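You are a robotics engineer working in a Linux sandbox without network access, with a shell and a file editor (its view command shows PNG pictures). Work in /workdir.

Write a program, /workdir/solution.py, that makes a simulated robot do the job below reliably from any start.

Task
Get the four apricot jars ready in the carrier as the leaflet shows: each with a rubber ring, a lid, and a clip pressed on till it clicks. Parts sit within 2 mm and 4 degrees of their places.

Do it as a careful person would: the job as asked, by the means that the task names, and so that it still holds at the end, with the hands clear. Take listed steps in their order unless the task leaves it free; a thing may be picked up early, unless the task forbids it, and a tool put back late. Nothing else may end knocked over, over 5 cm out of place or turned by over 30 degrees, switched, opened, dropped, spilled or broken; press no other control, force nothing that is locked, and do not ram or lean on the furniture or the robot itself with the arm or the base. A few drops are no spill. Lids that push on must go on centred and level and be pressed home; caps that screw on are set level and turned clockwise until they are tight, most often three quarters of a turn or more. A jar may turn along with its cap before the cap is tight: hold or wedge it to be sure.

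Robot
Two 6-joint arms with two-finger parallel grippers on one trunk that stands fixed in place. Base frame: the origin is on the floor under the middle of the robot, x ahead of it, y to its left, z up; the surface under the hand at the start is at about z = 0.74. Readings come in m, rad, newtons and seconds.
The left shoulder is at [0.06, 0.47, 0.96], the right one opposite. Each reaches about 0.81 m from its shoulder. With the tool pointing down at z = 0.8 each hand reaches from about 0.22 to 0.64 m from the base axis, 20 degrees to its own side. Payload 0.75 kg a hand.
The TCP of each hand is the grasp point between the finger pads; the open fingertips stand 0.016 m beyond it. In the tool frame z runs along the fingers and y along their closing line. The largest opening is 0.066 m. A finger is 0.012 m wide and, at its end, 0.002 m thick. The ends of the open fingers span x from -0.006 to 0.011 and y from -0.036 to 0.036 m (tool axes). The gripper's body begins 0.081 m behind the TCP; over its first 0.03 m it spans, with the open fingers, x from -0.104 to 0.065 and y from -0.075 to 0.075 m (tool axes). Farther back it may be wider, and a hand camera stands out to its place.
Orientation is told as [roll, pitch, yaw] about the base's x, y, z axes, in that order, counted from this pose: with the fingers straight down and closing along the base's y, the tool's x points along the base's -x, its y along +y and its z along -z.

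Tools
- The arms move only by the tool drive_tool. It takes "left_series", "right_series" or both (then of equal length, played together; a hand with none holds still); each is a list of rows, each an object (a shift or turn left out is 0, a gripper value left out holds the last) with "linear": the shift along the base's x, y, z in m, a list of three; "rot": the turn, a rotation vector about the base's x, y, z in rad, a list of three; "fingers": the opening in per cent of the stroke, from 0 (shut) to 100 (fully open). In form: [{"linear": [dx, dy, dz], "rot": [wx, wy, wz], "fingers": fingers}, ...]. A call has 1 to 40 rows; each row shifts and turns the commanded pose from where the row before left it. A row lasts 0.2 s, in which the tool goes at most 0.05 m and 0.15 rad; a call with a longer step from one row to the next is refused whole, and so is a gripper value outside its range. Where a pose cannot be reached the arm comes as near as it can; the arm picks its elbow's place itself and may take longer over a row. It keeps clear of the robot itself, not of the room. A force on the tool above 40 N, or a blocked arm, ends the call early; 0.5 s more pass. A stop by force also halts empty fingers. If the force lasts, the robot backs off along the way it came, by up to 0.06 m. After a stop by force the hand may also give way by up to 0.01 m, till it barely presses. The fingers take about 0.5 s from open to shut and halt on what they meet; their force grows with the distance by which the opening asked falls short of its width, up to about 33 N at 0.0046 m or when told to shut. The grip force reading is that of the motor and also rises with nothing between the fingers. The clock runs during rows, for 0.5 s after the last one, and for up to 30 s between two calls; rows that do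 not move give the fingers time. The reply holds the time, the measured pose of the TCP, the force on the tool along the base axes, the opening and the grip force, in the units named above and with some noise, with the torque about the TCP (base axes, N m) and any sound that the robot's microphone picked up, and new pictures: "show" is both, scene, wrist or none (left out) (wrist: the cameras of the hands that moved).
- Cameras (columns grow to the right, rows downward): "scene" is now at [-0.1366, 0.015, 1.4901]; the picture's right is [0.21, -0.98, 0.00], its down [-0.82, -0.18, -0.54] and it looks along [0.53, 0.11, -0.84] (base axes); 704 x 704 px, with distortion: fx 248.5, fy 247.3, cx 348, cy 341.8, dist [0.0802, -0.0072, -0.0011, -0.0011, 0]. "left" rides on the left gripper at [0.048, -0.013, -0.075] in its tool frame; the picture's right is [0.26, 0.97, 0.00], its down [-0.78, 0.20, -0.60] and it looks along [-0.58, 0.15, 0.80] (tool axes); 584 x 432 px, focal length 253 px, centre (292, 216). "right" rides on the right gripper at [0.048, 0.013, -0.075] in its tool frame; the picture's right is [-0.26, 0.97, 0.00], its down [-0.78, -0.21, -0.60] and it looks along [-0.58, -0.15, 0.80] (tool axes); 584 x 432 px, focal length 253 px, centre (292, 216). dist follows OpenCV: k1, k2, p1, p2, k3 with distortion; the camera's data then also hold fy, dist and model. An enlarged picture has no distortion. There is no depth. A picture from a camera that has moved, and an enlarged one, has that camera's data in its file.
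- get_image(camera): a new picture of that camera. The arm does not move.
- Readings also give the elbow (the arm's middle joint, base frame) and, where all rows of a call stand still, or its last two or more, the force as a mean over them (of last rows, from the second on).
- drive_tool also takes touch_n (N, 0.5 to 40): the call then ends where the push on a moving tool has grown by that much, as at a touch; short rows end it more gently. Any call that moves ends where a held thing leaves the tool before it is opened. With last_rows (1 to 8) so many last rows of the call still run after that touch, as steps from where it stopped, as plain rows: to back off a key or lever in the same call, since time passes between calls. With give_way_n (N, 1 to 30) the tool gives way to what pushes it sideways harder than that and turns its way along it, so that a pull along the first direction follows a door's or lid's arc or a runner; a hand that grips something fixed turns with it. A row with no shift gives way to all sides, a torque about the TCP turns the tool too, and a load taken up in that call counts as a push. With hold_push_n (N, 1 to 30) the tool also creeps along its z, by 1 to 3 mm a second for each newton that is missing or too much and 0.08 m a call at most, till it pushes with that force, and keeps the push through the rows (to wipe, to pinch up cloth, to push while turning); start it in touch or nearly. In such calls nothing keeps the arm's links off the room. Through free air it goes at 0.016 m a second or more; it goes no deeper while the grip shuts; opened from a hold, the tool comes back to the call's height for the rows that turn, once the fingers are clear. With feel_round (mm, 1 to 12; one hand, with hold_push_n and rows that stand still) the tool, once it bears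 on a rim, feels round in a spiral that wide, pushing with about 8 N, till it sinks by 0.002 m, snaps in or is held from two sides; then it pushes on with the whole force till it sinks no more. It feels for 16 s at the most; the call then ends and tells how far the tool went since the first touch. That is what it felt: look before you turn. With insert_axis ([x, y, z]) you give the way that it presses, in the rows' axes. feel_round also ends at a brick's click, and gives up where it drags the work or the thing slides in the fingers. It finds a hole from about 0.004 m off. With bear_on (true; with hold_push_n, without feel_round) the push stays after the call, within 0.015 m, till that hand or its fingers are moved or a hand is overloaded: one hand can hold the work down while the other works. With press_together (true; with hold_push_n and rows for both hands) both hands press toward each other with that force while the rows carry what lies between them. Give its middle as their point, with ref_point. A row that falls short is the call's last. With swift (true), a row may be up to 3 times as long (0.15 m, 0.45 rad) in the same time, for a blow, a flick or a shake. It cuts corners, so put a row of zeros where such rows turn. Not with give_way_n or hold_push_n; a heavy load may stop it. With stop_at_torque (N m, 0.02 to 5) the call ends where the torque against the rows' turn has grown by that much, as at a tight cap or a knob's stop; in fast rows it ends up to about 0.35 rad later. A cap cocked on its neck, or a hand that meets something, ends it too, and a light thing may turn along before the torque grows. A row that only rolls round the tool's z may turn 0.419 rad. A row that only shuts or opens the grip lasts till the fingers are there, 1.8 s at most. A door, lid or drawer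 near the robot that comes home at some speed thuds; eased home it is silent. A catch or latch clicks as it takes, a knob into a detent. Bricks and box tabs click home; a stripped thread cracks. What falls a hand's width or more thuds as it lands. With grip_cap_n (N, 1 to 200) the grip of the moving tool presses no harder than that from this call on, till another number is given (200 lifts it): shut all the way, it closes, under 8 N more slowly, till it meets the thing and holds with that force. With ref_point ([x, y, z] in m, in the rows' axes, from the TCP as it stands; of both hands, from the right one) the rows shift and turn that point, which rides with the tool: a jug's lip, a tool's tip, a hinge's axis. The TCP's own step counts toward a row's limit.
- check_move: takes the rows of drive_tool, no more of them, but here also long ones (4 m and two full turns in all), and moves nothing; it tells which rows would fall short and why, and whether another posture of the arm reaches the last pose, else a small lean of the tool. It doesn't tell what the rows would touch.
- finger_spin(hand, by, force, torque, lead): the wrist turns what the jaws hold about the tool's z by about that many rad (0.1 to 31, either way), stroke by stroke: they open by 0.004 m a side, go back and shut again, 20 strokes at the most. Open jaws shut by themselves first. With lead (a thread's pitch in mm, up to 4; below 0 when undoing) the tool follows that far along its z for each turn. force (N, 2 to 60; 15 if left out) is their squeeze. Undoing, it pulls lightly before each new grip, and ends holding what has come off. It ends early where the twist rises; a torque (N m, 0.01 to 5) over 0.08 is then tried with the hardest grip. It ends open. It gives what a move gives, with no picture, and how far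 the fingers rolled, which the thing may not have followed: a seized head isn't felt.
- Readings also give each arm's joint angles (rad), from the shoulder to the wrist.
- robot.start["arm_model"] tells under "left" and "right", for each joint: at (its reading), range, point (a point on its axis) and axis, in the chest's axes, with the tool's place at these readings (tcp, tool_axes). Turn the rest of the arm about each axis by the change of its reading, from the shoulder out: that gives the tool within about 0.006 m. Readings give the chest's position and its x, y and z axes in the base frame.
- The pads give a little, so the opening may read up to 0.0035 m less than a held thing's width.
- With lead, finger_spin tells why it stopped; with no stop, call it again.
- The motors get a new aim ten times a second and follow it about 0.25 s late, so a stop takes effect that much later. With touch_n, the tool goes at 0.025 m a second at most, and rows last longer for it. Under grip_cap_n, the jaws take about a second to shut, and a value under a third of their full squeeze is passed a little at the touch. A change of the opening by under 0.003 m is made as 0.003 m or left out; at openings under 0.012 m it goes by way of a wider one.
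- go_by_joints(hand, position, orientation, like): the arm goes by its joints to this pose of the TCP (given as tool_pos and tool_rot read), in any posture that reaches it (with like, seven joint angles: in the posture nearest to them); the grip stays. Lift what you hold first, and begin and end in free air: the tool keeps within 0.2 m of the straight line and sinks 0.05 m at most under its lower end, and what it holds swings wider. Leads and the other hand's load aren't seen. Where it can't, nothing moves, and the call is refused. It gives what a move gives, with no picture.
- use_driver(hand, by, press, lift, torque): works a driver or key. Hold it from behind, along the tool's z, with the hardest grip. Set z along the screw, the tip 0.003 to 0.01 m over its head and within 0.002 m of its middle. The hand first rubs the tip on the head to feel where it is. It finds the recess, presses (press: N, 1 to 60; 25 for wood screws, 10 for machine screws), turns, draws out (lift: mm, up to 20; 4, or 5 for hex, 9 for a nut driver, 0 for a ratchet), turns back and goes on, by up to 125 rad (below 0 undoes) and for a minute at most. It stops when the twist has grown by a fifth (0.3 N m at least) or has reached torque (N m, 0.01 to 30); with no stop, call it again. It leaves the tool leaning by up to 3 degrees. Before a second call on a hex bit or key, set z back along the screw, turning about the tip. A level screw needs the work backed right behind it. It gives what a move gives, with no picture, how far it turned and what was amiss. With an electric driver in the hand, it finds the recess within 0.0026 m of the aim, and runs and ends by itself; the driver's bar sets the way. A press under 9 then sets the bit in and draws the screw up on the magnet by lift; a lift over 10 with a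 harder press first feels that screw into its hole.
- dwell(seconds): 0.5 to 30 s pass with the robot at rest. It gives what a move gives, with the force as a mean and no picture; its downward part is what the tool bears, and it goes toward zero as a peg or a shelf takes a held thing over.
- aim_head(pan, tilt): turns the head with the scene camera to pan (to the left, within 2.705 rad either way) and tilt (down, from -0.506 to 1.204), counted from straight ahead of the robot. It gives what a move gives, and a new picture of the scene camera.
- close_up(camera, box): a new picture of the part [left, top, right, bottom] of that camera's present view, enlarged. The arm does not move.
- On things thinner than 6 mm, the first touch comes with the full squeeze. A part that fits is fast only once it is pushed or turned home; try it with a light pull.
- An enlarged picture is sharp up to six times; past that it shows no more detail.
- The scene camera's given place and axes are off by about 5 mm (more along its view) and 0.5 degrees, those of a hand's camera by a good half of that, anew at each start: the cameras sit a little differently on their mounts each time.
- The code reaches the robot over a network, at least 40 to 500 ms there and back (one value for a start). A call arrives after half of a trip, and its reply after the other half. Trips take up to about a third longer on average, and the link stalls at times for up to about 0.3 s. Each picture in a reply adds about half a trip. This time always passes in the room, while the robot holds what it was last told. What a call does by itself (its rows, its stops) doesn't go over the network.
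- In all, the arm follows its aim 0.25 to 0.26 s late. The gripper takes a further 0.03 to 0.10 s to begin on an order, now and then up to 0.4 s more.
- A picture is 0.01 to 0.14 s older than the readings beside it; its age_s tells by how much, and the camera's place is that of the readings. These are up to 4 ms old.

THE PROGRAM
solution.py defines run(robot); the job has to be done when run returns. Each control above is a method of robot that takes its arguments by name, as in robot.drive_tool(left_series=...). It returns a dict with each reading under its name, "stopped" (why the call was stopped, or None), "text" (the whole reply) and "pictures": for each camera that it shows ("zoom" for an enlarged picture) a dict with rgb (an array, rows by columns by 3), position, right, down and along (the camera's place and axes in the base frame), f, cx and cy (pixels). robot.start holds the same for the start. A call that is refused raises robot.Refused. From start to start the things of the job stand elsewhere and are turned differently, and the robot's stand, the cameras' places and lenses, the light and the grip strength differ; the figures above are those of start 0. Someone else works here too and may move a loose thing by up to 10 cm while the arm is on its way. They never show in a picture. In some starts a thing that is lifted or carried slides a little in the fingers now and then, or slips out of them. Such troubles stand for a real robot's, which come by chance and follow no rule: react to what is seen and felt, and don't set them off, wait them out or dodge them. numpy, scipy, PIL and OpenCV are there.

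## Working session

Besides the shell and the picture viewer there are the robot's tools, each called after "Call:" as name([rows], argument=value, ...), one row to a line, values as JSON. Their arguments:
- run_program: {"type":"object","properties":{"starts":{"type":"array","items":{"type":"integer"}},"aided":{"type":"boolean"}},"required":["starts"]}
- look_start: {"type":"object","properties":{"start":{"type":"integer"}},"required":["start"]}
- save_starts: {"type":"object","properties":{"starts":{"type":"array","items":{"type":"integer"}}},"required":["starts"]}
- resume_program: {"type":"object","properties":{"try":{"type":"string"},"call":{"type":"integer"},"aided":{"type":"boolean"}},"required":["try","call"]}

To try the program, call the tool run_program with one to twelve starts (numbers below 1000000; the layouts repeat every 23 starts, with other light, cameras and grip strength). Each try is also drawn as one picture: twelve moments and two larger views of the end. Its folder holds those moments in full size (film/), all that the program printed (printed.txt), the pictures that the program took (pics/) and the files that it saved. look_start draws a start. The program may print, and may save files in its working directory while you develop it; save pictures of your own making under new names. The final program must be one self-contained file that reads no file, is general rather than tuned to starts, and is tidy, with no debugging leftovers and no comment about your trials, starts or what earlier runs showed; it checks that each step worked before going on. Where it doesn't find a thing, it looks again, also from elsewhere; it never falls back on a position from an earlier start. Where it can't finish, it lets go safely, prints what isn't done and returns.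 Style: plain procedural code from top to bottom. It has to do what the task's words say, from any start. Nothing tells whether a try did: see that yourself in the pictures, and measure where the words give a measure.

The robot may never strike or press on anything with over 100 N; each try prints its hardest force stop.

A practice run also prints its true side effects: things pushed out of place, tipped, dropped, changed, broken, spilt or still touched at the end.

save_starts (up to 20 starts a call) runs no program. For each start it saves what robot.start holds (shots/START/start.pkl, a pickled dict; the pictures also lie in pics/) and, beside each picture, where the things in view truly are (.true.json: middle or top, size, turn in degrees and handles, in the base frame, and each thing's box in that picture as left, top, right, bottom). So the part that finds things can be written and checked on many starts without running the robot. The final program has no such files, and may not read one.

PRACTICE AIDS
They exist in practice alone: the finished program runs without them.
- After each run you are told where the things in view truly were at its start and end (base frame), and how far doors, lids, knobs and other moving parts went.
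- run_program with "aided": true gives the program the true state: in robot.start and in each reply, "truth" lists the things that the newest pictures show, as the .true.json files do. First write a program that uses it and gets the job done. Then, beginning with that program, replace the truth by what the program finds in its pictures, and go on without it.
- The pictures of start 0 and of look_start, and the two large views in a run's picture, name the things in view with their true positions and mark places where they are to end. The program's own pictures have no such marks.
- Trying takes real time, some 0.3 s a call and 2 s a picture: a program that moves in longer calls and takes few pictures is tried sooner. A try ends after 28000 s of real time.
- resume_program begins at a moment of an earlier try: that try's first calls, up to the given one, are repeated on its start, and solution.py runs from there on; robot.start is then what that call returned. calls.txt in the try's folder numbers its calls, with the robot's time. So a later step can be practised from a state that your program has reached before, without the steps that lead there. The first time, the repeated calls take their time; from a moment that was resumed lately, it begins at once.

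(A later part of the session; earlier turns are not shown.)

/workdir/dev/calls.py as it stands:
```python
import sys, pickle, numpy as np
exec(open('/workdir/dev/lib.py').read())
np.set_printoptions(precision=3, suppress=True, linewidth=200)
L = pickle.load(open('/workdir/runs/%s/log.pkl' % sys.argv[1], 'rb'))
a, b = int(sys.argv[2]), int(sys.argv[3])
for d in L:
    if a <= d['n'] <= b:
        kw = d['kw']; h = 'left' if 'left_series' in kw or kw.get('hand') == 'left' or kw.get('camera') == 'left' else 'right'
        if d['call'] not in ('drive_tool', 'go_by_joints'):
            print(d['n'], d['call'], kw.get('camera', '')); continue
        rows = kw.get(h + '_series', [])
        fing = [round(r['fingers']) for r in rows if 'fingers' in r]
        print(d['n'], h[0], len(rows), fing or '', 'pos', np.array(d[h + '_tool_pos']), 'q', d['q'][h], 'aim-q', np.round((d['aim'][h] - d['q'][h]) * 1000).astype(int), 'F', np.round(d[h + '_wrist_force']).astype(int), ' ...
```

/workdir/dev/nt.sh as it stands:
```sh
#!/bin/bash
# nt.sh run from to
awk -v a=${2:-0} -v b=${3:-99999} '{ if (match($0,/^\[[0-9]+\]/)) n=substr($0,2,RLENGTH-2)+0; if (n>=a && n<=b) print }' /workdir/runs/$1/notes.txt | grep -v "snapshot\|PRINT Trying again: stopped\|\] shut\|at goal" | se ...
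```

Call:
run_program(starts=[47,48,50,54,55,56,57,58,59,63,65,66], aided=true)

```text
start 47: the program ran to its end; ended at 1827 s after 854 calls; force stops 0; side effects: none; picture: runs/039_start47/film.png
truly, at the start (base frame, m): jar carrier middle [0.54, -0.025, 0.764], turned -90.0 degrees; apricot jar middle [0.768, 0.247, 0.768], turned -98.0 degrees; rubber ring middle [0.645, -0.19, 0.761], turned -90.0 degrees; tin lid middle [0.656, -0.366, 0.754], turned 5.0 degrees; apricot jar middle [0.546, 0.191, 0.798], turned -89.0 degrees; rubber ring middle [0.645, -0.265, 0.761], turned -90.0 degrees; tin lid middle [0.573, -0.355, 0.754], turned -90.0 degrees; apricot jar middle [0.653, 0.353, 0.798], turned -47.0 degrees; rubber ring middle [0.573, -0.19, 0.761], turned -90.0 degrees; tin lid middle [0.478, -0.388, 0.754], turned 75.0 degrees; apricot jar middle [0.522, 0.285, 0.798], turned -136.0 degrees; rubber ring middle [0.573, -0.265, 0.761], turned -90.0 degrees; tin lid middle [0.477, -0.241, 0.754], turned -12.0 degrees; spring clip middle [0.455, 0.135, 0.767], turned -90.0 degrees; spring clip middle [0.405, 0.31, 0.746], turned -84.0 degrees; spring clip middle [0.455, 0.285, 0.767], turned -90.0 degrees
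truly, at the end (base frame, m): jar carrier middle [0.54, -0.025, 0.764], turned -90.0 degrees; apricot jar middle [0.494, 0.02, 0.806], turned -81.0 degrees; tin lid middle [0.494, 0.019, 0.854], turned 60.0 degrees; apricot jar middle [0.495, -0.069, 0.806], turned -43.0 degrees; rubber ring middle [0.495, -0.069, 0.847], turned 19.0 degrees; tin lid middle [0.584, 0.021, 0.854], turned 30.0 degrees; apricot jar middle [0.584, 0.021, 0.806], turned -13.0 degrees; tin lid middle [0.584, -0.07, 0.854], turned -15.0 degrees; apricot jar middle [0.584, -0.07, 0.806], turned 106.0 degrees; tin lid middle [0.495, -0.069, 0.854], turned 64.0 degrees; spring clip middle [0.584, 0.021, 0.854], turned -90.0 degrees; spring clip middle [0.584, -0.07, 0.854], turned 90.0 degrees; spring clip middle [0.495, -0.069, 0.854], turned 90.0 degrees; spring clip middle [0.494, 0.02, 0.854], turned 90.0 degrees
LEFT: [] mends 5 tries 24
calls 854 pictures 200 real 2203 s cpu 98 s rss 241 MB

start 48: the program ran to its end; ended at 2003 s after 1043 calls; force stops 0; side effects: none; picture: runs/039_start48/film.png
truly, at the start (base frame, m): jar carrier middle [0.54, 0.075, 0.764], turned -90.0 degrees; apricot jar middle [0.606, 0.537, 0.768], turned 1.0 degrees; rubber ring middle [0.645, -0.09, 0.761], turned -90.0 degrees; tin lid middle [0.678, -0.259, 0.754], turned -23.0 degrees; apricot jar middle [0.615, 0.365, 0.798], turned -90.0 degrees; rubber ring middle [0.645, -0.165, 0.761], turned -90.0 degrees; tin lid middle [0.57, -0.278, 0.754], turned -1.0 degrees; apricot jar middle [0.772, 0.344, 0.768], turned -96.0 degrees; rubber ring middle [0.573, -0.09, 0.761], turned -90.0 degrees; tin lid middle [0.485, -0.271, 0.754], turned -109.0 degrees; apricot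 jar middle [0.525, 0.365, 0.798], turned -90.0 degrees; rubber ring middle [0.573, -0.165, 0.761], turned -90.0 degrees; tin lid middle [0.428, -0.168, 0.754], turned -120.0 degrees; spring clip middle [0.599, 0.288, 0.755], turned 13.0 degrees; spring clip middle [0.455, 0.31, 0.767], turned -90.0 degrees; spring clip middle [0.397, 0.385, 0.752], turned -18.0 degrees
truly, at the end (base frame, m): jar carrier middle [0.54, 0.074, 0.764], turned -90.0 degrees; apricot jar middle [0.494, 0.03, 0.806], turned -155.0 degrees; tin lid middle [0.678, -0.259, 0.754], turned -23.0 degrees; apricot jar middle [0.585, 0.119, 0.806], turned -136.0 degrees; tin lid middle [0.494, 0.03, 0.854], turned -17.0 degrees; apricot jar middle [0.495, 0.12, 0.806], turned 164.0 degrees; tin lid middle [0.585, 0.119, 0.854], turned -80.0 degrees; apricot jar middle [0.585, 0.029, 0.806], turned 122.0 degrees; tin lid middle [0.585, 0.03, 0.854], turned 135.0 degrees; spring clip middle [0.494, 0.03, 0.854], turned 90.0 degrees; spring clip middle [0.585, 0.119, 0.854], turned 89.0 degrees; spring clip middle [0.585, 0.029, 0.854], turned 90.0 degrees; spring clip middle [0.4, -0.09, 0.755], turned -83.0 degrees
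LEFT: ['the near left pocket has no ring', 'the near left pocket has no lid', 'the near left pocket has no clip'] mends 7 tries 42
calls 1043 pictures 300 real 2382 s cpu 141 s rss 231 MB

start 50: the program ran to its end; ended at 1799 s after 750 calls; force stops 0; side effects: none; picture: runs/039_start50/film.png
truly, at the start (base frame, m): jar carrier middle [0.54, -0.025, 0.764], turned -90.0 degrees; apricot jar middle [0.615, 0.207, 0.798], turned -118.0 degrees; rubber ring middle [0.645, -0.19, 0.761], turned -90.0 degrees; tin lid middle [0.614, -0.338, 0.754], turned 175.0 degrees; apricot jar middle [0.763, 0.301, 0.768], turned 90.0 degrees; rubber ring middle [0.645, -0.265, 0.761], turned -90.0 degrees; tin lid middle [0.409, -0.302, 0.751], turned 73.0 degrees; apricot jar middle [0.525, 0.175, 0.798], turned -90.0 degrees; rubber ring middle [0.573, -0.19, 0.761], turned -90.0 degrees; tin lid middle [0.497, -0.355, 0.754], turned -90.0 degrees; apricot jar middle [0.52, 0.301, 0.798], turned 52.0 degrees; rubber ring middle [0.573, -0.265, 0.761], turned -90.0 degrees; tin lid middle [0.497, -0.275, 0.754], turned -90.0 degrees; spring clip middle [0.455, 0.135, 0.767], turned -90.0 degrees; spring clip middle [0.354, 0.221, 0.746], turned -89.0 degrees; spring clip middle [0.431, 0.323, 0.755], turned 28.0 degrees
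truly, at the end (base frame, m): jar carrier middle [0.54, -0.025, 0.764], turned -90.0 degrees; apricot jar middle [0.585, 0.02, 0.806], turned -88.0 degrees; tin lid middle [0.496, 0.019, 0.854], turned -80.0 degrees; apricot jar middle [0.495, 0.019, 0.806], turned 12.0 degrees; tin lid middle [0.586, 0.019, 0.854], turned 133.0 degrees; apricot jar middle [0.496, -0.07, 0.806], turned -14.0 degrees; tin lid middle [0.495, -0.069, 0.854], turned -179.0 degrees; apricot jar middle [0.586, -0.071, 0.806], turned 83.0 degrees; rubber ring middle [0.585, -0.071, 0.847], turned -153.0 degrees; tin lid middle [0.586, -0.071, 0.854], turned 163.0 degrees; spring clip middle [0.495, 0.019, 0.854], turned -89.0 degrees; spring clip middle [0.496, -0.07, 0.854], turned 90.0 degrees; spring clip middle [0.585, 0.02, 0.854], turned 90.0 degrees; spring clip middle [0.586, -0.071, 0.854], turned -90.0 degrees
LEFT: [] mends 4 tries 22
calls 750 pictures 185 real 2160 s cpu 86 s rss 234 MB

start 54: the program ran to its end; ended at 1778 s after 865 calls; force stops 0; side effects: none; picture: runs/039_start54/film.png
truly, at the start (base frame, m): jar carrier middle [0.54, 0.025, 0.764], turned -90.0 degrees; apricot jar middle [0.53, 0.314, 0.798], turned -62.0 degrees; rubber ring middle [0.645, -0.14, 0.761], turned -90.0 degrees; tin lid middle [0.645, -0.305, 0.754], turned -90.0 degrees; apricot jar middle [0.64, 0.225, 0.798], turned 49.0 degrees; rubber ring middle [0.645, -0.215, 0.761], turned -90.0 degrees; tin lid middle [0.573, -0.305, 0.754], turned -90.0 degrees; apricot jar middle [0.525, 0.225, 0.798], turned -90.0 degrees; rubber ring middle [0.573, -0.14, 0.761], turned -90.0 degrees; tin lid middle [0.497, -0.305, 0.754], turned -90.0 degrees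; apricot jar middle [0.656, 0.477, 0.769], turned -5.0 degrees; rubber ring middle [0.573, -0.215, 0.761], turned -90.0 degrees; tin lid middle [0.473, -0.22, 0.754], turned -79.0 degrees; spring clip middle [0.552, 0.418, 0.752], turned 11.0 degrees; spring clip middle [0.395, 0.317, 0.755], turned -119.0 degrees; spring clip middle [0.407, 0.235, 0.753], turned 42.0 degrees
truly, at the end (base frame, m): jar carrier middle [0.54, 0.025, 0.764], turned -90.0 degrees; apricot jar middle [0.585, -0.02, 0.806], turned -152.0 degrees; tin lid middle [0.584, -0.02, 0.854], turned 0.0 degrees; apricot jar middle [0.494, -0.02, 0.806], turned 80.0 degrees; tin lid middle [0.494, -0.02, 0.854], turned -165.0 degrees; apricot jar middle [0.586, 0.071, 0.806], turned 1.0 degrees; tin lid middle [0.586, 0.071, 0.854], turned -132.0 degrees; apricot jar middle [0.495, 0.071, 0.806], turned -60.0 degrees; tin lid middle [0.495, 0.071, 0.854], turned 175.0 degrees; spring clip middle [0.586, 0.071, 0.854], turned 90.0 degrees; spring clip middle [0.495, 0.071, 0.854], turned -90.0 degrees; spring clip middle [0.494, -0.02, 0.854], turned 90.0 degrees; spring clip middle [0.585, -0.02, 0.854], turned 90.0 degrees
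LEFT: [] mends 7 tries 23
calls 865 pictures 201 real 2174 s cpu 93 s rss 231 MB

start 55: the program ran to its end; ended at 2113 s after 1103 calls; force stops 0; side effects: none; picture: runs/039_start55/film.png
truly, at the start (base frame, m): jar carrier middle [0.54, 0.125, 0.764], turned -90.0 degrees; apricot jar middle [0.615, 0.325, 0.798], turned -90.0 degrees; rubber ring middle [0.645, -0.04, 0.761], turned -90.0 degrees; tin lid middle [0.645, -0.205, 0.754], turned -90.0 degrees; apricot jar middle [0.681, 0.474, 0.798], turned 107.0 degrees; rubber ring middle [0.645, -0.115, 0.761], turned -90.0 degrees; tin lid middle [0.573, -0.205, 0.754], turned -90.0 degrees; apricot jar middle [0.525, 0.325, 0.798], turned -90.0 degrees; rubber ring middle [0.573, -0.04, 0.761], turned -90.0 degrees; tin lid middle [0.497, -0.205, 0.754], turned -90.0 degrees; apricot jar middle [0.532, 0.501, 0.798], turned 97.0 degrees; rubber ring middle [0.573, -0.115, 0.761], turned -90.0 degrees; tin lid middle [0.411, -0.141, 0.751], turned -116.0 degrees; spring clip middle [0.408, 0.321, 0.752], turned -29.0 degrees; spring clip middle [0.4, 0.498, 0.746], turned -92.0 degrees; spring clip middle [0.465, 0.399, 0.755], turned -173.0 degrees
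truly, at the end (base frame, m): jar carrier middle [0.54, 0.125, 0.764], turned -90.0 degrees; apricot jar middle [0.584, 0.17, 0.806], turned -152.0 degrees; tin lid middle [0.493, 0.17, 0.854], turned -166.0 degrees; apricot jar middle [0.494, 0.17, 0.806], turned 167.0 degrees; tin lid middle [0.495, 0.081, 0.854], turned -15.0 degrees; apricot jar middle [0.585, 0.08, 0.806], turned 165.0 degrees; tin lid middle [0.585, 0.17, 0.854], turned 132.0 degrees; apricot jar middle [0.495, 0.081, 0.806], turned -130.0 degrees; tin lid middle [0.585, 0.08, 0.854], turned -60.0 degrees; spring clip middle [0.495, 0.081, 0.854], turned 90.0 degrees; spring clip middle [0.494, 0.17, 0.854], turned 90.0 degrees; spring clip middle [0.585, 0.08, 0.854], turned 90.0 degrees; spring clip middle [0.584, 0.17, 0.854], turned 89.0 degrees
LEFT: [] mends 10 tries 27
calls 1103 pictures 233 real 2734 s cpu 102 s rss 225 MB

start 56: the program ran to its end; ended at 1968 s after 940 calls; force stops 0; side effects: none; picture: runs/039_start56/film.png
truly, at the start (base frame, m): jar carrier middle [0.54, 0.025, 0.764], turned -90.0 degrees; apricot jar middle [0.763, 0.336, 0.768], turned -90.0 degrees; rubber ring middle [0.645, -0.14, 0.761], turned -90.0 degrees; tin lid middle [0.687, -0.291, 0.754], turned 3.0 degrees; apricot jar middle [0.603, 0.313, 0.798], turned -164.0 degrees; rubber ring middle [0.645, -0.215, 0.761], turned -90.0 degrees; tin lid middle [0.608, -0.309, 0.754], turned 70.0 degrees; apricot jar middle [0.525, 0.225, 0.798], turned -90.0 degrees; rubber ring middle [0.573, -0.14, 0.761], turned -90.0 degrees; tin lid middle [0.497, -0.305, 0.754], turned -90.0 degrees; apricot jar middle [0.525, 0.315, 0.798], turned -90.0 degrees; rubber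 ring middle [0.573, -0.215, 0.761], turned -90.0 degrees; tin lid middle [0.415, -0.212, 0.752], turned -11.0 degrees; spring clip middle [0.455, 0.185, 0.767], turned -90.0 degrees; spring clip middle [0.398, 0.359, 0.746], turned -89.0 degrees; spring clip middle [0.485, 0.397, 0.755], turned 167.0 degrees
truly, at the end (base frame, m): jar carrier middle [0.54, 0.025, 0.764], turned -90.0 degrees; apricot jar middle [0.494, 0.07, 0.806], turned -145.0 degrees; tin lid middle [0.494, 0.071, 0.854], turned 80.0 degrees; apricot jar middle [0.585, 0.07, 0.806], turned 107.0 degrees; tin lid middle [0.495, -0.02, 0.854], turned -168.0 degrees; apricot jar middle [0.585, -0.019, 0.806], turned 42.0 degrees; tin lid middle [0.586, 0.07, 0.854], turned -135.0 degrees; apricot jar middle [0.495, -0.021, 0.806], turned 119.0 degrees; tin lid middle [0.585, -0.019, 0.854], turned -106.0 degrees; spring clip middle [0.495, -0.021, 0.854], turned -90.0 degrees; spring clip middle [0.494, 0.07, 0.854], turned 90.0 degrees; spring clip middle [0.585, 0.07, 0.854], turned 90.0 degrees; spring clip middle [0.585, -0.019, 0.854], turned 90.0 degrees
LEFT: [] mends 7 tries 23
calls 940 pictures 200 real 2427 s cpu 102 s rss 247 MB

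start 57: the program ran to its end; ended at 1471 s after 787 calls; force stops 0; side effects: none; picture: runs/039_start57/film.png
truly, at the start (base frame, m): jar carrier middle [0.54, 0.025, 0.764], turned -90.0 degrees; apricot jar middle [0.771, 0.311, 0.768], turned -88.0 degrees; rubber ring middle [0.645, -0.14, 0.761], turned -90.0 degrees; tin lid middle [0.645, -0.305, 0.754], turned -90.0 degrees; apricot jar middle [0.654, 0.401, 0.798], turned -85.0 degrees; rubber ring middle [0.645, -0.215, 0.761], turned -90.0 degrees; tin lid middle [0.573, -0.305, 0.754], turned -90.0 degrees; apricot jar middle [0.57, 0.491, 0.768], turned -3.0 degrees; rubber ring middle [0.573, -0.14, 0.761], turned -90.0 degrees; tin lid middle [0.497, -0.305, 0.754], turned -90.0 degrees; apricot jar middle [0.525, 0.315, 0.798], turned -90.0 degrees; rubber ring middle [0.573, -0.215, 0.761], turned -90.0 degrees; tin lid middle [0.416, -0.21, 0.752], turned -115.0 degrees; spring clip middle [0.523, 0.237, 0.755], turned 111.0 degrees; spring clip middle [0.417, 0.393, 0.753], turned -14.0 degrees; spring clip middle [0.455, 0.335, 0.767], turned -90.0 degrees
truly, at the end (base frame, m): jar carrier middle [0.54, 0.025, 0.764], turned -90.0 degrees; apricot jar middle [0.495, 0.071, 0.806], turned -11.0 degrees; tin lid middle [0.494, -0.02, 0.854], turned 30.0 degrees; apricot jar middle [0.585, 0.07, 0.806], turned -57.0 degrees; rubber ring middle [0.495, 0.072, 0.847], turned -16.0 degrees; tin lid middle [0.496, 0.071, 0.854], turned 15.0 degrees; apricot jar middle [0.494, -0.02, 0.806], turned -35.0 degrees; tin lid middle [0.585, 0.07, 0.854], turned -31.0 degrees; apricot jar middle [0.585, -0.019, 0.806], turned -180.0 degrees; tin lid middle [0.585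, -0.019, 0.854], turned 94.0 degrees; spring clip middle [0.495, 0.071, 0.854], turned 90.0 degrees; spring clip middle [0.494, -0.02, 0.854], turned 90.0 degrees; spring clip middle [0.585, 0.07, 0.854], turned 90.0 degrees; spring clip middle [0.585, -0.019, 0.854], turned 90.0 degrees
LEFT: [] mends 6 tries 22
calls 787 pictures 191 real 1895 s cpu 91 s rss 254 MB

start 58: the program ran to its end; ended at 1692 s after 896 calls; force stops 0; side effects: none; picture: runs/039_start58/film.png
truly, at the start (base frame, m): jar carrier middle [0.54, 0.075, 0.764], turned -90.0 degrees; apricot jar middle [0.666, 0.343, 0.798], turned 99.0 degrees; rubber ring middle [0.645, -0.09, 0.761], turned -90.0 degrees; tin lid middle [0.645, -0.255, 0.754], turned -90.0 degrees; apricot jar middle [0.62, 0.431, 0.798], turned -123.0 degrees; rubber ring middle [0.645, -0.165, 0.761], turned -90.0 degrees; tin lid middle [0.573, -0.255, 0.754], turned -90.0 degrees; apricot jar middle [0.525, 0.275, 0.798], turned -90.0 degrees; rubber ring middle [0.573, -0.09, 0.761], turned -90.0 degrees; tin lid middle [0.497, -0.255, 0.754], turned -90.0 degrees; apricot jar middle [0.525, 0.365, 0.798], turned -90.0 degrees; rubber ring middle [0.573, -0.165, 0.761], turned -90.0 degrees; tin lid middle [0.497, -0.175, 0.754], turned -90.0 degrees; spring clip middle [0.552, 0.459, 0.754], turned -86.0 degrees; spring clip middle [0.4, 0.343, 0.751], turned -67.0 degrees; spring clip middle [0.492, 0.442, 0.755], turned 35.0 degrees
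truly, at the end (base frame, m): jar carrier middle [0.54, 0.075, 0.764], turned -90.0 degrees; apricot jar middle [0.584, 0.121, 0.806], turned 158.0 degrees; tin lid middle [0.495, 0.12, 0.854], turned -30.0 degrees; apricot jar middle [0.585, 0.029, 0.806], turned -104.0 degrees; tin lid middle [0.585, 0.028, 0.854], turned 4.0 degrees; apricot jar middle [0.495, 0.12, 0.806], turned -149.0 degrees; tin lid middle [0.584, 0.12, 0.854], turned -16.0 degrees; apricot jar middle [0.494, 0.03, 0.806], turned -29.0 degrees; tin lid middle [0.494, 0.03, 0.854], turned 17.0 degrees; spring clip middle [0.584, 0.121, 0.854], turned 90.0 degrees; spring clip middle [0.495, 0.12, 0.854], turned 90.0 degrees; spring clip middle [0.585, 0.029, 0.854], turned 90.0 degrees; spring clip middle [0.494, 0.03, 0.854], turned 90.0 degrees
LEFT: [] mends 12 tries 20
calls 896 pictures 199 real 2183 s cpu 85 s rss 255 MB

start 59: the program ran to its end; ended at 2028 s after 1003 calls; force stops 0; side effects: none; picture: runs/039_start59/film.png
truly, at the start (base frame, m): jar carrier middle [0.54, 0.025, 0.764], turned -90.0 degrees; apricot jar middle [0.769, 0.279, 0.769], turned -83.0 degrees; rubber ring middle [0.645, -0.14, 0.761], turned -90.0 degrees; tin lid middle [0.667, -0.32, 0.754], turned -62.0 degrees; apricot jar middle [0.566, 0.39, 0.798], turned 99.0 degrees; rubber ring middle [0.645, -0.215, 0.761], turned -90.0 degrees; tin lid middle [0.573, -0.305, 0.754], turned -90.0 degrees; apricot jar middle [0.6, 0.227, 0.798], turned 9.0 degrees; rubber ring middle [0.573, -0.14, 0.761], turned -90.0 degrees; tin lid middle [0.474, -0.312, 0.754], turned 129.0 degrees; apricot jar middle [0.525, 0.315, 0.798], turned -90.0 degrees; rubber ring middle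 [0.573, -0.215, 0.761], turned -90.0 degrees; tin lid middle [0.463, -0.199, 0.754], turned -83.0 degrees; spring clip middle [0.455, 0.185, 0.767], turned -90.0 degrees; spring clip middle [0.475, 0.372, 0.755], turned -19.0 degrees; spring clip middle [0.404, 0.348, 0.746], turned -98.0 degrees
truly, at the end (base frame, m): jar carrier middle [0.54, 0.025, 0.764], turned -90.0 degrees; apricot jar middle [0.494, 0.071, 0.806], turned -80.0 degrees; tin lid middle [0.584, -0.019, 0.854], turned 14.0 degrees; apricot jar middle [0.584, -0.02, 0.806], turned -20.0 degrees; tin lid middle [0.494, -0.02, 0.854], turned -75.0 degrees; apricot jar middle [0.494, -0.02, 0.806], turned 38.0 degrees; tin lid middle [0.584, 0.07, 0.854], turned -140.0 degrees; apricot jar middle [0.584, 0.07, 0.806], turned 21.0 degrees; tin lid middle [0.494, 0.071, 0.854], turned -153.0 degrees; spring clip middle [0.584, 0.07, 0.854], turned -90.0 degrees; spring clip middle [0.584, -0.02, 0.854], turned 90.0 degrees; spring clip middle [0.494, 0.071, 0.854], turned 90.0 degrees; spring clip middle [0.494, -0.02, 0.854], turned 89.0 degrees
LEFT: [] mends 17 tries 23
calls 1003 pictures 231 real 2482 s cpu 106 s rss 253 MB

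start 63: the program ran to its end; ended at 2271 s after 1170 calls; force stops 0; side effects: none; picture: runs/039_start63/film.png
truly, at the start (base frame, m): jar carrier middle [0.54, 0.025, 0.764], turned -90.0 degrees; apricot jar middle [0.613, 0.315, 0.798], turned 99.0 degrees; rubber ring middle [0.645, -0.14, 0.761], turned -90.0 degrees; tin lid middle [0.59, -0.312, 0.754], turned -48.0 degrees; apricot jar middle [0.771, 0.341, 0.768], turned -85.0 degrees; rubber ring middle [0.645, -0.215, 0.761], turned -90.0 degrees; tin lid middle [0.411, -0.24, 0.751], turned 34.0 degrees; apricot jar middle [0.506, 0.487, 0.768], turned 177.0 degrees; rubber ring middle [0.573, -0.14, 0.761], turned -90.0 degrees; tin lid middle [0.497, -0.305, 0.754], turned -90.0 degrees; apricot jar middle [0.582, 0.234, 0.798], turned 172.0 degrees; rubber ring middle [0.573, -0.215, 0.761], turned -90.0 degrees; tin lid middle [0.697, -0.29, 0.752], turned 74.0 degrees; spring clip middle [0.496, 0.226, 0.755], turned -165.0 degrees; spring clip middle [0.41, 0.399, 0.752], turned 70.0 degrees; spring clip middle [0.401, 0.314, 0.755], turned -101.0 degrees
truly, at the end (base frame, m): jar carrier middle [0.54, 0.025, 0.764], turned -90.0 degrees; apricot jar middle [0.585, 0.07, 0.806], turned 172.0 degrees; tin lid middle [0.494, -0.02, 0.854], turned 39.0 degrees; apricot jar middle [0.495, 0.069, 0.806], turned -55.0 degrees; tin lid middle [0.583, -0.021, 0.854], turned -88.0 degrees; apricot jar middle [0.495, -0.02, 0.806], turned 133.0 degrees; tin lid middle [0.494, 0.07, 0.854], turned -120.0 degrees; apricot jar middle [0.584, -0.02, 0.806], turned -48.0 degrees; tin lid middle [0.585, 0.07, 0.854], turned 134.0 degrees; spring clip middle [0.495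, -0.02, 0.854], turned 90.0 degrees; spring clip middle [0.585, 0.07, 0.854], turned 91.0 degrees; spring clip middle [0.495, 0.069, 0.854], turned -90.0 degrees; spring clip middle [0.584, -0.02, 0.854], turned -90.0 degrees
LEFT: ['the near right lid is off its place', 'the near right clip is off its place'] mends 22 tries 25
calls 1170 pictures 257 real 2858 s cpu 114 s rss 241 MB

start 65: the program ran to its end; ended at 1757 s after 906 calls; force stops 0; side effects: none; picture: runs/039_start65/film.png
truly, at the start (base frame, m): jar carrier middle [0.54, 0.125, 0.764], turned -90.0 degrees; apricot jar middle [0.615, 0.325, 0.798], turned -90.0 degrees; rubber ring middle [0.645, -0.04, 0.761], turned -90.0 degrees; tin lid middle [0.648, -0.195, 0.754], turned 158.0 degrees; apricot jar middle [0.599, 0.586, 0.769], turned 173.0 degrees; rubber ring middle [0.645, -0.115, 0.761], turned -90.0 degrees; tin lid middle [0.573, -0.205, 0.754], turned -90.0 degrees; apricot jar middle [0.766, 0.42, 0.768], turned 83.0 degrees; rubber ring middle [0.573, -0.04, 0.761], turned -90.0 degrees; tin lid middle [0.472, -0.268, 0.752], turned -83.0 degrees; apricot jar middle [0.512, 0.331, 0.798], turned 155.0 degrees; rubber ring middle [0.573, -0.115, 0.761], turned -90.0 degrees; tin lid middle [0.412, -0.095, 0.752], turned 27.0 degrees; spring clip middle [0.426, 0.32, 0.755], turned 74.0 degrees; spring clip middle [0.407, 0.377, 0.76], turned 17.0 degrees; spring clip middle [0.415, 0.475, 0.753], turned -157.0 degrees
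truly, at the end (base frame, m): jar carrier middle [0.54, 0.125, 0.764], turned -90.0 degrees; apricot jar middle [0.585, 0.081, 0.806], turned -165.0 degrees; tin lid middle [0.493, 0.081, 0.854], turned -127.0 degrees; apricot jar middle [0.494, 0.081, 0.806], turned 100.0 degrees; tin lid middle [0.495, 0.171, 0.854], turned 135.0 degrees; apricot jar middle [0.495, 0.17, 0.806], turned 33.0 degrees; tin lid middle [0.587, 0.17, 0.854], turned 113.0 degrees; apricot jar middle [0.586, 0.17, 0.806], turned -84.0 degrees; tin lid middle [0.584, 0.082, 0.854], turned 39.0 degrees; spring clip middle [0.495, 0.17, 0.854], turned 90.0 degrees; spring clip middle [0.494, 0.081, 0.854], turned -90.0 degrees; spring clip middle [0.586, 0.17, 0.854], turned 90.0 degrees; spring clip middle [0.585, 0.081, 0.854], turned 90.0 degrees
LEFT: [] mends 4 tries 29
calls 906 pictures 224 real 2190 s cpu 106 s rss 249 MB

start 66: the program ran to its end; ended at 1880 s after 873 calls; force stops 0; side effects: none; picture: runs/039_start66/film.png
truly, at the start (base frame, m): jar carrier middle [0.54, -0.075, 0.764], turned -90.0 degrees; apricot jar middle [0.615, 0.125, 0.798], turned -90.0 degrees; rubber ring middle [0.645, -0.24, 0.761], turned -90.0 degrees; tin lid middle [0.693, -0.405, 0.752], turned -96.0 degrees; apricot jar middle [0.604, 0.269, 0.798], turned -133.0 degrees; rubber ring middle [0.645, -0.315, 0.761], turned -90.0 degrees; tin lid middle [0.61, -0.388, 0.754], turned -174.0 degrees; apricot jar middle [0.525, 0.125, 0.798], turned -90.0 degrees; rubber ring middle [0.573, -0.24, 0.761], turned -90.0 degrees; tin lid middle [0.497, -0.405, 0.754], turned -90.0 degrees; apricot jar middle [0.514, 0.295, 0.798], turned -7.0 degrees; rubber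 ring middle [0.573, -0.315, 0.761], turned -90.0 degrees; tin lid middle [0.429, -0.292, 0.754], turned -176.0 degrees; spring clip middle [0.45, 0.066, 0.755], turned -54.0 degrees; spring clip middle [0.399, 0.221, 0.746], turned -89.0 degrees; spring clip middle [0.491, 0.212, 0.755], turned 41.0 degrees
truly, at the end (base frame, m): jar carrier middle [0.54, -0.075, 0.764], turned -90.0 degrees; apricot jar middle [0.494, -0.03, 0.806], turned -120.0 degrees; tin lid middle [0.584, -0.031, 0.854], turned -82.0 degrees; apricot jar middle [0.586, -0.12, 0.806], turned 171.0 degrees; tin lid middle [0.494, -0.121, 0.854], turned -113.0 degrees; apricot jar middle [0.494, -0.121, 0.806], turned -90.0 degrees; tin lid middle [0.586, -0.12, 0.854], turned -15.0 degrees; apricot jar middle [0.584, -0.03, 0.806], turned -127.0 degrees; tin lid middle [0.495, -0.029, 0.854], turned 124.0 degrees; spring clip middle [0.45, 0.066, 0.755], turned -54.0 degrees; spring clip middle [0.584, -0.03, 0.854], turned 90.0 degrees; spring clip middle [0.494, -0.121, 0.854], turned 90.0 degrees; spring clip middle [0.586, -0.12, 0.854], turned -91.0 degrees
LEFT: ['the near left pocket has no clip'] mends 5 tries 39
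calls 873 pictures 257 real 2236 s cpu 143 s rss 234 MB
```

```bash
cd /workdir; W=170 bash dev/nt.sh 039_start48 0 2000 | grep -n -E "PRINT|ring" | head -90
```

```text
40:[242] PRINT Setback: no grip reaches the jar in its pocket
41:[248] see ring 0.87 moved (-0.9 0.3 0.5) err (0.1 0.1 -0.8) tilt 0/0 
42:[248] PLAN ring 0 @33,-240,11 t0 right 19 18 tilt 48 cost 1.1 seat
43:[251] hover ring 0.60/0.65 moved (0.4 0.1 0.1) err (0.5 0.2 -0.7) tilt 1/0 
44:[259] hold ring 0.55/0.54 (1.6 -0.4 -2.8 108.8 13.1 68.2) err (-0.6 -0.3 -0.2) tilt 7/7 
47:[273] see ring 0.73 moved (-0.4 -0.5 0.4) err (-0.6 -0.4 0.0) tilt 0/0 
48:[273] inspect ring (0.6 0.4) 0.0 TRUE (-1.0 0.0 0.4) tilt 0 yaw -135
49:[277] SEAT ring 0 0.75 (0.3 -0.2) tw 0.0 jar (-1.6 0.2) TRUE (-1.0 0.0 0.4) tilt 0 yaw -135 jar (-1.0 0.0 0.0)
50:[280] see ring 0.90 moved (-1.2 0.3 1.0) err (-0.1 0.3 -0.4) tilt 0/0 
51:[280] PLAN ring 1 @33,-165,12 t0 right 11 10 tilt 22 cost 3.2 @-214,-76,-8 t0
52:[283] hover ring 0.64/0.63 moved (0.2 -0.3 -0.5) err (0.1 -0.0 -0.9) tilt 0/0 
53:[290] hold ring 0.56/0.60 (-0.8 -0.3 -0.1 6.4 -4.4 -33.5) err (-0.0 0.2 -1.1) tilt 1/2 
54:[303] see ring 0.85 moved (-0.8 -0.8 -1.0) err (-0.2 -0.0 -1.6) tilt 1/0 
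55:[303] PLAN ring 1 @-215,-77,-9 t1 left 10 1 tilt 21 cost 0.2 seat
56:[306] hover ring 0.68/0.70 moved (-0.1 -0.0 -0.1) err (-0.3 -0.0 -1.7) tilt 0/0 
58:[312] PRINT Setback: stopped in row 22 (left hand): the held thing left the tool
59:[320] see ring 0.93 moved (-1.2 0.5 1.1) err (0.2 0.3 -0.5) tilt 0/0 
60:[320] PLAN ring 1 @105,-240,11 t0 right 3 0 tilt 28 cost 3.3 @-214,-76,-8 t0
61:[323] hover ring 0.63/0.63 moved (0.3 -0.1 -0.1) err (0.5 0.3 -0.6) tilt 1/0 
62:[336] hold ring 0.46/0.57 (0.5 -0.1 -0.1 3.1 7.2 16.7) err (-0.2 0.6 -0.8) tilt 1/1 
63:[350] see ring 0.05 moved (8.1 5.9 7.2) err ? 
64:[352] see ring 0.00 moved (0.0 0.0 0.0) err ? 
65:[352] PRINT Setback: the ring is not where it seemed to be
66:[356] found ring @-176,12,-8 t1 1.0
67:[359] see ring 0.81 moved (-0.5 -0.1 -0.9) err (-0.5 -0.0 -1.8) tilt 1/0 
68:[359] PLAN ring 1 @-176,12,-9 t1 left 10 18 tilt 21 cost 0.2 seat
69:[362] hover ring 0.69/0.68 moved (-0.0 0.1 0.4) err (-0.5 0.1 -1.3) tilt 0/0 
70:[369] hold ring 0.56/0.63 (2.4 -0.5 -0.6 -28.2 -14.9 -98.4) err (-0.5 -0.2 -0.0) tilt 9/8 
72:[381] see ring 0.62 moved (0.2 -0.4 -0.2) err (0.4 0.5 -0.6) tilt 0/0 
73:[381] inspect ring (0.4 0.2) 0.0 TRUE (-0.0 -1.0 0.4) tilt 0 yaw 128
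74:[385] SEAT ring 1 0.79 (0.8 -0.1) tw 0.0 jar (-0.3 0.1) TRUE (-0.0 -1.0 0.4) tilt 0 yaw 128 jar (-0.0 -1.0 0.0)
75:[388] see ring 0.87 moved (-1.4 0.2 1.2) err (0.2 0.2 -0.6) tilt 1/0 
76:[388] PLAN ring 2 @105,-165,11 t1 right 0 22 tilt 38 cost 0.5 seat
77:[392] hover ring 0.57/0.59 moved (0.3 0.3 0.7) err (0.5 0.4 0.2) tilt 0/0 
78:[401] hold ring 0.60/0.63 (1.6 -0.3 1.3 58.0 -49.6 -73.5) err (0.4 1.4 -0.8) tilt 8/7 
80:[412] see ring 0.69 moved (-0.2 -0.4 0.1) err (0.6 0.1 -0.3) tilt 0/0 
81:[412] inspect ring (0.4 0.1) 0.0 TRUE (-2.0 -1.0 0.4) tilt 0 yaw -71
82:[416] SEAT ring 2 0.65 (0.1 0.2) tw 0.0 jar (-1.6 -0.6) TRUE (-2.0 -1.0 0.4) tilt 0 yaw -71 jar (-1.0 -1.0 0.0)
84:[441] recentre ring 0 (0.8 -0.7 0.0) twist 0.0 left tilt 43 closing [0.86 0.51] offset (0.2 -0.1) F [ 2. -1. -0.] open 54.2
85:[449] SEAT ring 0 0.77 (0.0 -0.1) tw 0.0 jar (-1.0 0.7) TRUE (-1.0 1.0 0.4) tilt 0 yaw -134 jar (-0.0 1.0 0.0)
86:[457] recentre ring 2 (1.1 -0.1 0.0) twist 0.0 left tilt 22 closing [0.71 0.71] offset (0.1 0.1) F [ 1. -2.  0.] open 54.4
87:[527] PRINT Setback: no ring is found
88:[590] PRINT Setback: no ring is found
89:[653] PRINT Setback: no ring is found
90:[716] PRINT Setback: no ring is found
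161:[1043] PRINT Not done: the near left pocket has no ring; the near left pocket has no lid; the near left pocket has no clip
```

```bash
cd /workdir; W=170 bash dev/nt.sh 039_start66 0 2000 | grep -E "PRINT|clip" | head -90
```

```text
[566] see clip 0.77 moved (-2.0 0.6 1.8) err ? 
[566] PLAN clip 0 @-60,-165,17 t0 right 13 1 tilt 30 cost 0.9 seat
[569] hover clip 0.80/0.80 moved (0.2 0.0 0.1) err ? 
[577] hold clip 0.71/0.72 (0.7 0.4 0.2 -9.7 -0.6 -0.7) err ? 
[596] SEAT clip 0 0.72 (0.1 0.2) tw 0.1 jar (-1.1 0.7) TRUE ? jar (-1.0 1.0 0.0)
[599] see clip 0.79 moved (0.7 0.1 -0.7) err (0.4 -0.3 -0.8) tilt 90/90 
[599] PLAN clip 1 @-140,296,-4 t90 left 5 0 tilt 0 cost 4.3 @-215,218,-3 t90
[602] hover clip 0.74/0.74 moved (-0.1 0.1 0.0) err (0.3 -0.2 -0.7) tilt 90/90 
[609] hold clip 0.58/0.58 (0.3 0.5 -0.5 -1.1 -0.8 1.1) err (-0.0 0.3 -0.4) tilt 90/90 
[622] see clip 0.79 moved (-0.5 2.3 -1.6) err (0.1 0.3 -1.7) tilt 90/90 
[622] PLAN clip 1 @-216,221,-5 t90 right 29 0 tilt 38 cost 1.3 seat
[625] hover clip 0.81/0.80 moved (0.1 -0.1 0.2) err (0.2 0.3 -1.5) tilt 90/90 
[634] hold clip 0.67/0.67 (1.5 0.4 0.2 0.8 0.9 -0.6) err (0.2 -0.0 -0.9) tilt 0/0 
[655] SEAT clip 1 0.70 (0.3 0.1) tw -0.0 jar (-1.3 0.3) TRUE (-1.0 0.0 0.1) tilt 0 yaw 90 jar (-1.0 0.0 0.0)
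[655] PRINT Setback: no grip reaches the jar in its pocket
[661] see clip 0.78 moved (1.2 0.4 -3.0) err (0.3 0.2 -1.4) tilt 90/90 
[661] PRINT Setback: no grip reaches the clip
[672] recentre clip 0 (1.2 0.5 0.0) twist 0.0 right tilt 30 closing [-0.01 -1.  ] offset (0.0 0.0) F [1. 1. 0.] open 57.0
[681] SEAT clip 0 0.69 (0.1 0.2) tw -0.6 jar (0.7 -0.5) TRUE ? jar (1.0 0.0 0.0)
[681] PRINT Setback: no grip reaches the jar in its pocket
[687] see clip 0.74 moved (0.2 -0.1 -0.5) err (0.4 -0.4 -0.6) tilt 90/90 
[687] PLAN clip 2 @-49,287,5 t90 left 36 1 tilt 0 cost 6.6 @-215,78,-3 t90
[690] hover clip 0.54/0.51 moved (0.2 0.2 -0.0) err (0.5 -0.2 -0.7) tilt 90/90 
[700] hold clip 0.42/0.42 (0.9 0.6 1.8 -1.2 14.6 3.3) err (0.1 0.2 -1.8) tilt 91/91 
[715] see clip 0.79 moved (-1.7 1.3 -1.4) err (-0.7 0.3 -1.5) tilt 90/90 
[715] PLAN clip 2 @-217,80,-4 t90 right 8 0 tilt 45 cost 1.1 seat
[718] hover clip 0.78/0.78 moved (-0.2 0.1 0.0) err (-0.9 0.4 -1.4) tilt 90/90 
[726] hold clip 0.62/0.63 (1.7 0.4 -0.2 2.3 4.2 0.4) err (0.3 0.3 -0.4) tilt 0/0 
[743] SEAT clip 2 0.72 (-0.2 -0.1) tw 0.1 jar (0.1 1.4) TRUE (-0.0 1.0 0.1) tilt 0 yaw 90 jar (-0.0 1.0 0.0)
[751] recentre clip 2 (-0.2 -1.4 -0.0) twist 0.1 right tilt 15 closing [-1. -0.] offset (0.0 0.0) F [ 5.  3. -1.] open 57.2
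[761] SEAT clip 2 0.72 (-0.2 -0.1) tw 0.2 jar (-0.9 -0.9) TRUE (-1.0 -1.0 0.1) tilt 0 yaw 90 jar (-1.0 -1.0 0.0)
[764] see clip 0.75 moved (0.6 0.0 0.3) err (0.8 0.2 -1.0) tilt 90/90 
[764] PRINT Setback: no grip reaches the clip
[771] see clip 0.72 moved (0.0 -0.3 -0.1) err (0.9 -0.1 -1.2) tilt 90/90 
[771] PRINT Setback: no grip reaches the clip
[778] see clip 0.75 moved (-0.3 0.1 0.2) err (0.6 -0.0 -1.0) tilt 90/90 
[778] PRINT Setback: no grip reaches the clip
[785] see clip 0.73 moved (0.3 0.2 0.0) err (0.8 0.2 -0.9) tilt 90/90 
[785] PRINT Setback: no grip reaches the clip
[792] see clip 0.76 moved (-0.3 -0.1 -0.3) err (0.6 0.1 -1.2) tilt 90/90 
[792] PRINT Setback: no grip reaches the clip
[799] see clip 0.77 moved (0.3 0.3 0.1) err (0.9 0.4 -1.1) tilt 90/90 
[799] PRINT Setback: no grip reaches the clip
[806] see clip 0.75 moved (0.1 -0.4 -0.1) err (0.9 0.0 -1.2) tilt 90/90 
[806] PRINT Setback: no grip reaches the clip
[813] see clip 0.74 moved (-0.3 0.2 0.1) err (0.6 0.2 -1.1) tilt 90/90 
[813] PRINT Setback: no grip reaches the clip
[820] see clip 0.73 moved (0.1 -0.2 0.1) err (0.8 0.0 -1.1) tilt 90/90 
[820] PRINT Setback: no grip reaches the clip
[827] see clip 0.73 moved (0.0 -0.0 -0.0) err (0.8 0.0 -1.1) tilt 90/90 
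[827] PRINT Setback: no grip reaches the clip
[834] see clip 0.74 moved (0.2 0.1 -0.2) err (1.0 0.1 -1.3) tilt 90/90 
[834] PRINT Setback: no grip reaches the clip
[841] see clip 0.73 moved (-0.3 0.1 0.3) err (0.6 0.2 -1.0) tilt 90/90 
[841] PRINT Setback: no grip reaches the clip
[848] see clip 0.75 moved (-0.1 -0.1 -0.2) err (0.5 0.1 -1.2) tilt 90/90 
[848] PRINT Setback: no grip reaches the clip
[855] see clip 0.73 moved (0.2 -0.1 0.2) err (0.8 0.0 -1.1) tilt 90/90 
[855] PRINT Setback: no grip reaches the clip
[862] see clip 0.75 moved (0.0 0.1 -0.0) err (0.8 0.1 -1.1) tilt 90/90 
[862] PRINT Setback: no grip reaches the clip
[869] see clip 0.75 moved (-0.1 -0.0 0.2) err (0.7 0.1 -0.9) tilt 90/90 
[869] PRINT Setback: no grip reaches the clip
[873] PRINT Not done: the near left pocket has no clip
```

```bash
cd /workdir; W=170 bash dev/nt.sh 039_start48 300 420; python3 dev/calls.py 039_start48 306 356 | cut -c1-170
```

```text
[303] see ring 0.85 moved (-0.8 -0.8 -1.0) err (-0.2 -0.0 -1.6) tilt 1/0 
[303] PLAN ring 1 @-215,-77,-9 t1 left 10 1 tilt 21 cost 0.2 seat
[306] hover ring 0.68/0.70 moved (-0.1 -0.0 -0.1) err (-0.3 -0.0 -1.7) tilt 0/0 
[311] STOPPED stopped in row 22 (left hand): the held thing left the tool
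[312] PRINT Setback: stopped in row 22 (left hand): the held thing left the tool
[320] see ring 0.93 moved (-1.2 0.5 1.1) err (0.2 0.3 -0.5) tilt 0/0 
[320] PLAN ring 1 @105,-240,11 t0 right 3 0 tilt 28 cost 3.3 @-214,-76,-8 t0
[323] hover ring 0.63/0.63 moved (0.3 -0.1 -0.1) err (0.5 0.3 -0.6) tilt 1/0 
[336] hold ring 0.46/0.57 (0.5 -0.1 -0.1 3.1 7.2 16.7) err (-0.2 0.6 -0.8) tilt 1/1 
[350] see ring 0.05 moved (8.1 5.9 7.2) err ? 
[352] see ring 0.00 moved (0.0 0.0 0.0) err ? 
[352] PRINT Setback: the ring is not where it seemed to be
[356] found ring @-176,12,-8 t1 1.0
[359] see ring 0.81 moved (-0.5 -0.1 -0.9) err (-0.5 -0.0 -1.8) tilt 1/0 
[359] PLAN ring 1 @-176,12,-9 t1 left 10 18 tilt 21 cost 0.2 seat
[362] hover ring 0.69/0.68 moved (-0.0 0.1 0.4) err (-0.5 0.1 -1.3) tilt 0/0 
[369] hold ring 0.56/0.63 (2.4 -0.5 -0.6 -28.2 -14.9 -98.4) err (-0.5 -0.2 -0.0) tilt 9/8 
[369] base jar 0.62 116 (-0.2 0.3 -0.1) err (-1.1 0.1 -0.1) tilt 0/0 
[381] see ring 0.62 moved (0.2 -0.4 -0.2) err (0.4 0.5 -0.6) tilt 0/0 
[381] inspect ring (0.4 0.2) 0.0 TRUE (-0.0 -1.0 0.4) tilt 0 yaw 128
[385] SEAT ring 1 0.79 (0.8 -0.1) tw 0.0 jar (-0.3 0.1) TRUE (-0.0 -1.0 0.4) tilt 0 yaw 128 jar (-0.0 -1.0 0.0)
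[388] see ring 0.87 moved (-1.4 0.2 1.2) err (0.2 0.2 -0.6) tilt 1/0 
[388] PLAN ring 2 @105,-165,11 t1 right 0 22 tilt 38 cost 0.5 seat
[392] hover ring 0.57/0.59 moved (0.3 0.3 0.7) err (0.5 0.4 0.2) tilt 0/0 
[401] hold ring 0.60/0.63 (1.6 -0.3 1.3 58.0 -49.6 -73.5) err (0.4 1.4 -0.8) tilt 8/7 
[401] base jar 0.76 56 (0.2 -0.1 -0.0) err (-0.1 0.5 -0.0) tilt 0/0 
[412] see ring 0.69 moved (-0.2 -0.4 0.1) err (0.6 0.1 -0.3) tilt 0/0 
[412] inspect ring (0.4 0.1) 0.0 TRUE (-2.0 -1.0 0.4) tilt 0 yaw -71
[416] SEAT ring 2 0.65 (0.1 0.2) tw 0.0 jar (-1.6 -0.6) TRUE (-2.0 -1.0 0.4) tilt 0 yaw -71 jar (-1.0 -1.0 0.0)
306 close_up left
307 l 4  pos [0.316 0.021 0.762] q [-0.932  0.933  1.126 -0.335  1.247  2.128] aim-q [ -2 -27   2   3  -9  -7] F [ 1 -3 -1] op 15.6  
308 l 4  pos [0.317 0.021 0.755] q [-0.932  0.946  1.127 -0.335  1.232  2.129] aim-q [  0 -37  -1  -4  10  -2] F [ 1 -1  2] op 15.6  
309 l 2 [0] pos [0.317 0.021 0.755] q [-0.932  0.946  1.127 -0.335  1.23   2.131] aim-q [  0 -21  -1  -5  -4   1] F [ 2 -3  1] op 2.4  
310 l 6  pos [0.317 0.021 0.78 ] q [-0.932  0.896  1.133 -0.33   1.269  2.117] aim-q [  0  29  -7 -10 -42  15] F [ 1 -2 -1] op 2.4  
311 l 29  pos [0.527 0.102 0.949] q [-0.636  0.655  1.    -0.106  1.153  0.216] aim-q [-296  224  127 -229  115 1900] F [-5  3 -2] op 0.0 STOP 
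312 l 0  pos [0.527 0.102 0.95 ] q [-0.635  0.655  0.997 -0.106  1.157  0.216] aim-q [ 0  0  3  0 -3  0] F [-5  3 -2] op 0.0  
313 l 2 [0] pos [0.527 0.102 0.95 ] q [-0.636  0.655  0.995 -0.105  1.157  0.216] aim-q [  0 -24  -3  -2 -11   0] F [-4  3 -2] op 0.0  
314 l 19  pos [0.261 0.53  1.081] q [ 0.29  -0.599  2.046  0.002  1.536 -0.009] aim-q [ -925  1230 -1054  -109  -390   225] F [1 0 0] op 0.0  
315 close_up scene
316 close_up scene
317 close_up scene
318 r 0  pos [ 0.261 -0.531  1.083] q [-0.29  -0.595  2.039 -0.003  1.539  0.005] aim-q [  2 -10  -2   0  -3   4] F [ 1 -1  0] op 15.8  
319 r 23 [100] pos [ 0.61  -0.178  0.819] q [ 0.57   0.837  1.161 -0.391  0.728  2.323] aim-q [ -861 -1441   869   389   808 -2320] F [ 2  1 -1] op 66.0  
320 close_up right
321 r 39 [24] pos [ 0.637 -0.188  0.799] q [ 0.528  0.961  0.976 -0.332  0.808 -2.44 ] aim-q [  41 -147  180  -64  -85 4766] F [-1 -2 -1] op 16.4  
322 r 6  pos [ 0.636 -0.189  0.78 ] q [ 0.528  0.993  0.975 -0.346  0.783 -2.428] aim-q [  0 -55  -9  10  28 -10] F [ 2  1 -1] op 16.4  
323 close_up right
324 r 4  pos [ 0.637 -0.188  0.78 ] q [ 0.528  0.99   0.988 -0.346  0.763 -2.416] aim-q [  0 -21 -20  -2  19  -6] F [ 2  0 -1] op 16.4  
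325 r 7  pos [ 0.636 -0.189  0.781] q [ 0.527  0.985  0.991 -0.342  0.764 -2.417] aim-q [ -2 -23  -8  -1  -1  -3] F [ 7  2 -1] op 16.4  
326 r 4  pos [ 0.638 -0.19   0.775] q [ 0.525  0.997  0.993 -0.353  0.747 -2.409] aim-q [ -1 -37  -9  12  16 -13] F [2 2 0] op 16.4  
327 r 7  pos [ 0.637 -0.189  0.774] q [ 0.525  0.997  0.993 -0.346  0.749 -2.414] aim-q [ -1 -20 -10   0  -1  -2] F [1 0 0] op 16.4  
328 r 7  pos [ 0.638 -0.188  0.774] q [ 0.525  1.001  0.988 -0.347  0.744 -2.412] aim-q [ -1 -23  -7   3   5  -6] F [5 3 2] op 16.3  
329 r 7  pos [ 0.638 -0.19   0.775] q [ 0.525  0.998  0.991 -0.351  0.749 -2.414] aim-q [ -1 -18 -11   7  -1  -4] F [5 3 0] op 16.4  
330 r 7  pos [ 0.637 -0.188  0.774] q [ 0.525  1.     0.99  -0.346  0.747 -2.414] aim-q [ -2 -20  -9   2   3  -5] F [4 2 2] op 16.3  
331 r 2 [0] pos [ 0.637 -0.188  0.774] q [ 0.526  0.999  0.99  -0.346  0.747 -2.414] aim-q [ -2 -18 -10   3   3  -5] F [1 0 1] op 3.8  
332 r 6  pos [ 0.636 -0.189  0.794] q [ 0.524  0.96   0.996 -0.326  0.78  -2.44 ] aim-q [  0  21 -17 -17 -30  21] F [ 2  2 -1] op 3.8  
333 r 40  pos [ 0.333 -0.031  0.865] q [0.86  0.519 1.574 0.557 0.852 1.815] aim-q [ -336   417  -593  -884   -63 -4255] F [ 0 -1  0] op 3.8  
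334 r 5  pos [ 0.349 -0.002  0.778] q [0.873 0.775 1.432 0.621 0.756 1.737] aim-q [ -349   161  -451  -948    33 -4177] F [-1 -2  0] op 3.8  
335 r 4  pos [ 0.349 -0.001  0.775] q [0.873 0.785 1.424 0.623 0.759 1.737] aim-q [  2 -23  -8  -3  -2   7] F [ 2  1 -2] op 3.8  
336 close_up right
337 r 4  pos [0.349 0.001 0.776] q [0.879 0.784 1.421 0.607 0.749 1.742] aim-q [ -2 -20  -8  11   7   6] F [ 3  3 -2] op 3.8  
338 r 7  pos [ 0.348 -0.001  0.776] q [0.879 0.781 1.424 0.602 0.754 1.747] aim-q [  1 -19 -12   1  -2   1] F [-2 -4  0] op 3.8  
339 r 4  pos [0.349 0.001 0.765] q [0.88  0.805 1.424 0.621 0.731 1.721] aim-q [  1 -44 -10 -20  23  27] F [ 0  0 -1] op 3.8  
340 r 4  pos [ 0.348 -0.     0.757] q [0.879 0.821 1.423 0.632 0.721 1.709] aim-q [  2 -35 -11 -14  13  18] F [ 0  1 -3] op 3.8  
341 r 2  pos [ 0.348 -0.     0.757] q [0.879 0.821 1.422 0.628 0.724 1.712] aim-q [  1 -20 -13  -2   0   4] F [-4 -2 -1] op 3.8  
342 r 2 [24] pos [ 0.348 -0.     0.757] q [0.879 0.82  1.422 0.63  0.724 1.709] aim-q [  1 -19 -11  -2  -1   5] F [-1  0  0] op 15.8  
343 r 5  pos [0.348 0.    0.781] q [0.879 0.773 1.423 0.6   0.763 1.749] aim-q [  2  28 -12  28 -40 -35] F [ 2  2 -1] op 15.8  
344 r 24  pos [ 0.26  -0.53   1.083] q [-0.284 -0.601  2.04  -0.007  1.54   0.017] aim-q [1164 1350 -625  603 -777 1738] F [0 0 0] op 15.8  
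345 close_up scene
346 close_up scene
347 close_up scene
348 l 0  pos [0.26  0.53  1.081] q [ 0.29  -0.599  2.046  0.003  1.539 -0.01 ] aim-q [ 0 -6 -9 -2 -2  0] F [ 2  2 -1] op 0.0  
349 l 24 [100] pos [ 0.316 -0.005  0.812] q [-1.183  0.789  1.215  0.328  1.11  -1.517] aim-q [ 1474 -1395   822  -326   427  1508] F [ 1 -3  0] op 65.9  
350 close_up left
351 l 20 [100] pos [ 0.312 -0.015  0.816] q [-1.182  0.738  1.297  0.304  0.969 -0.047] aim-q [    1    29   -90    28   141 -1474] F [ 0  2 -1] op 65.9  
352 close_up left
353 l 26  pos [0.259 0.529 1.083] q [ 0.29  -0.606  2.046 -0.     1.538 -0.01 ] aim-q [-1467  1321  -742   305  -587   -40] F [ 0  0 -1] op 65.9  
354 close_up scene
355 close_up scene
356 close_up scene
```

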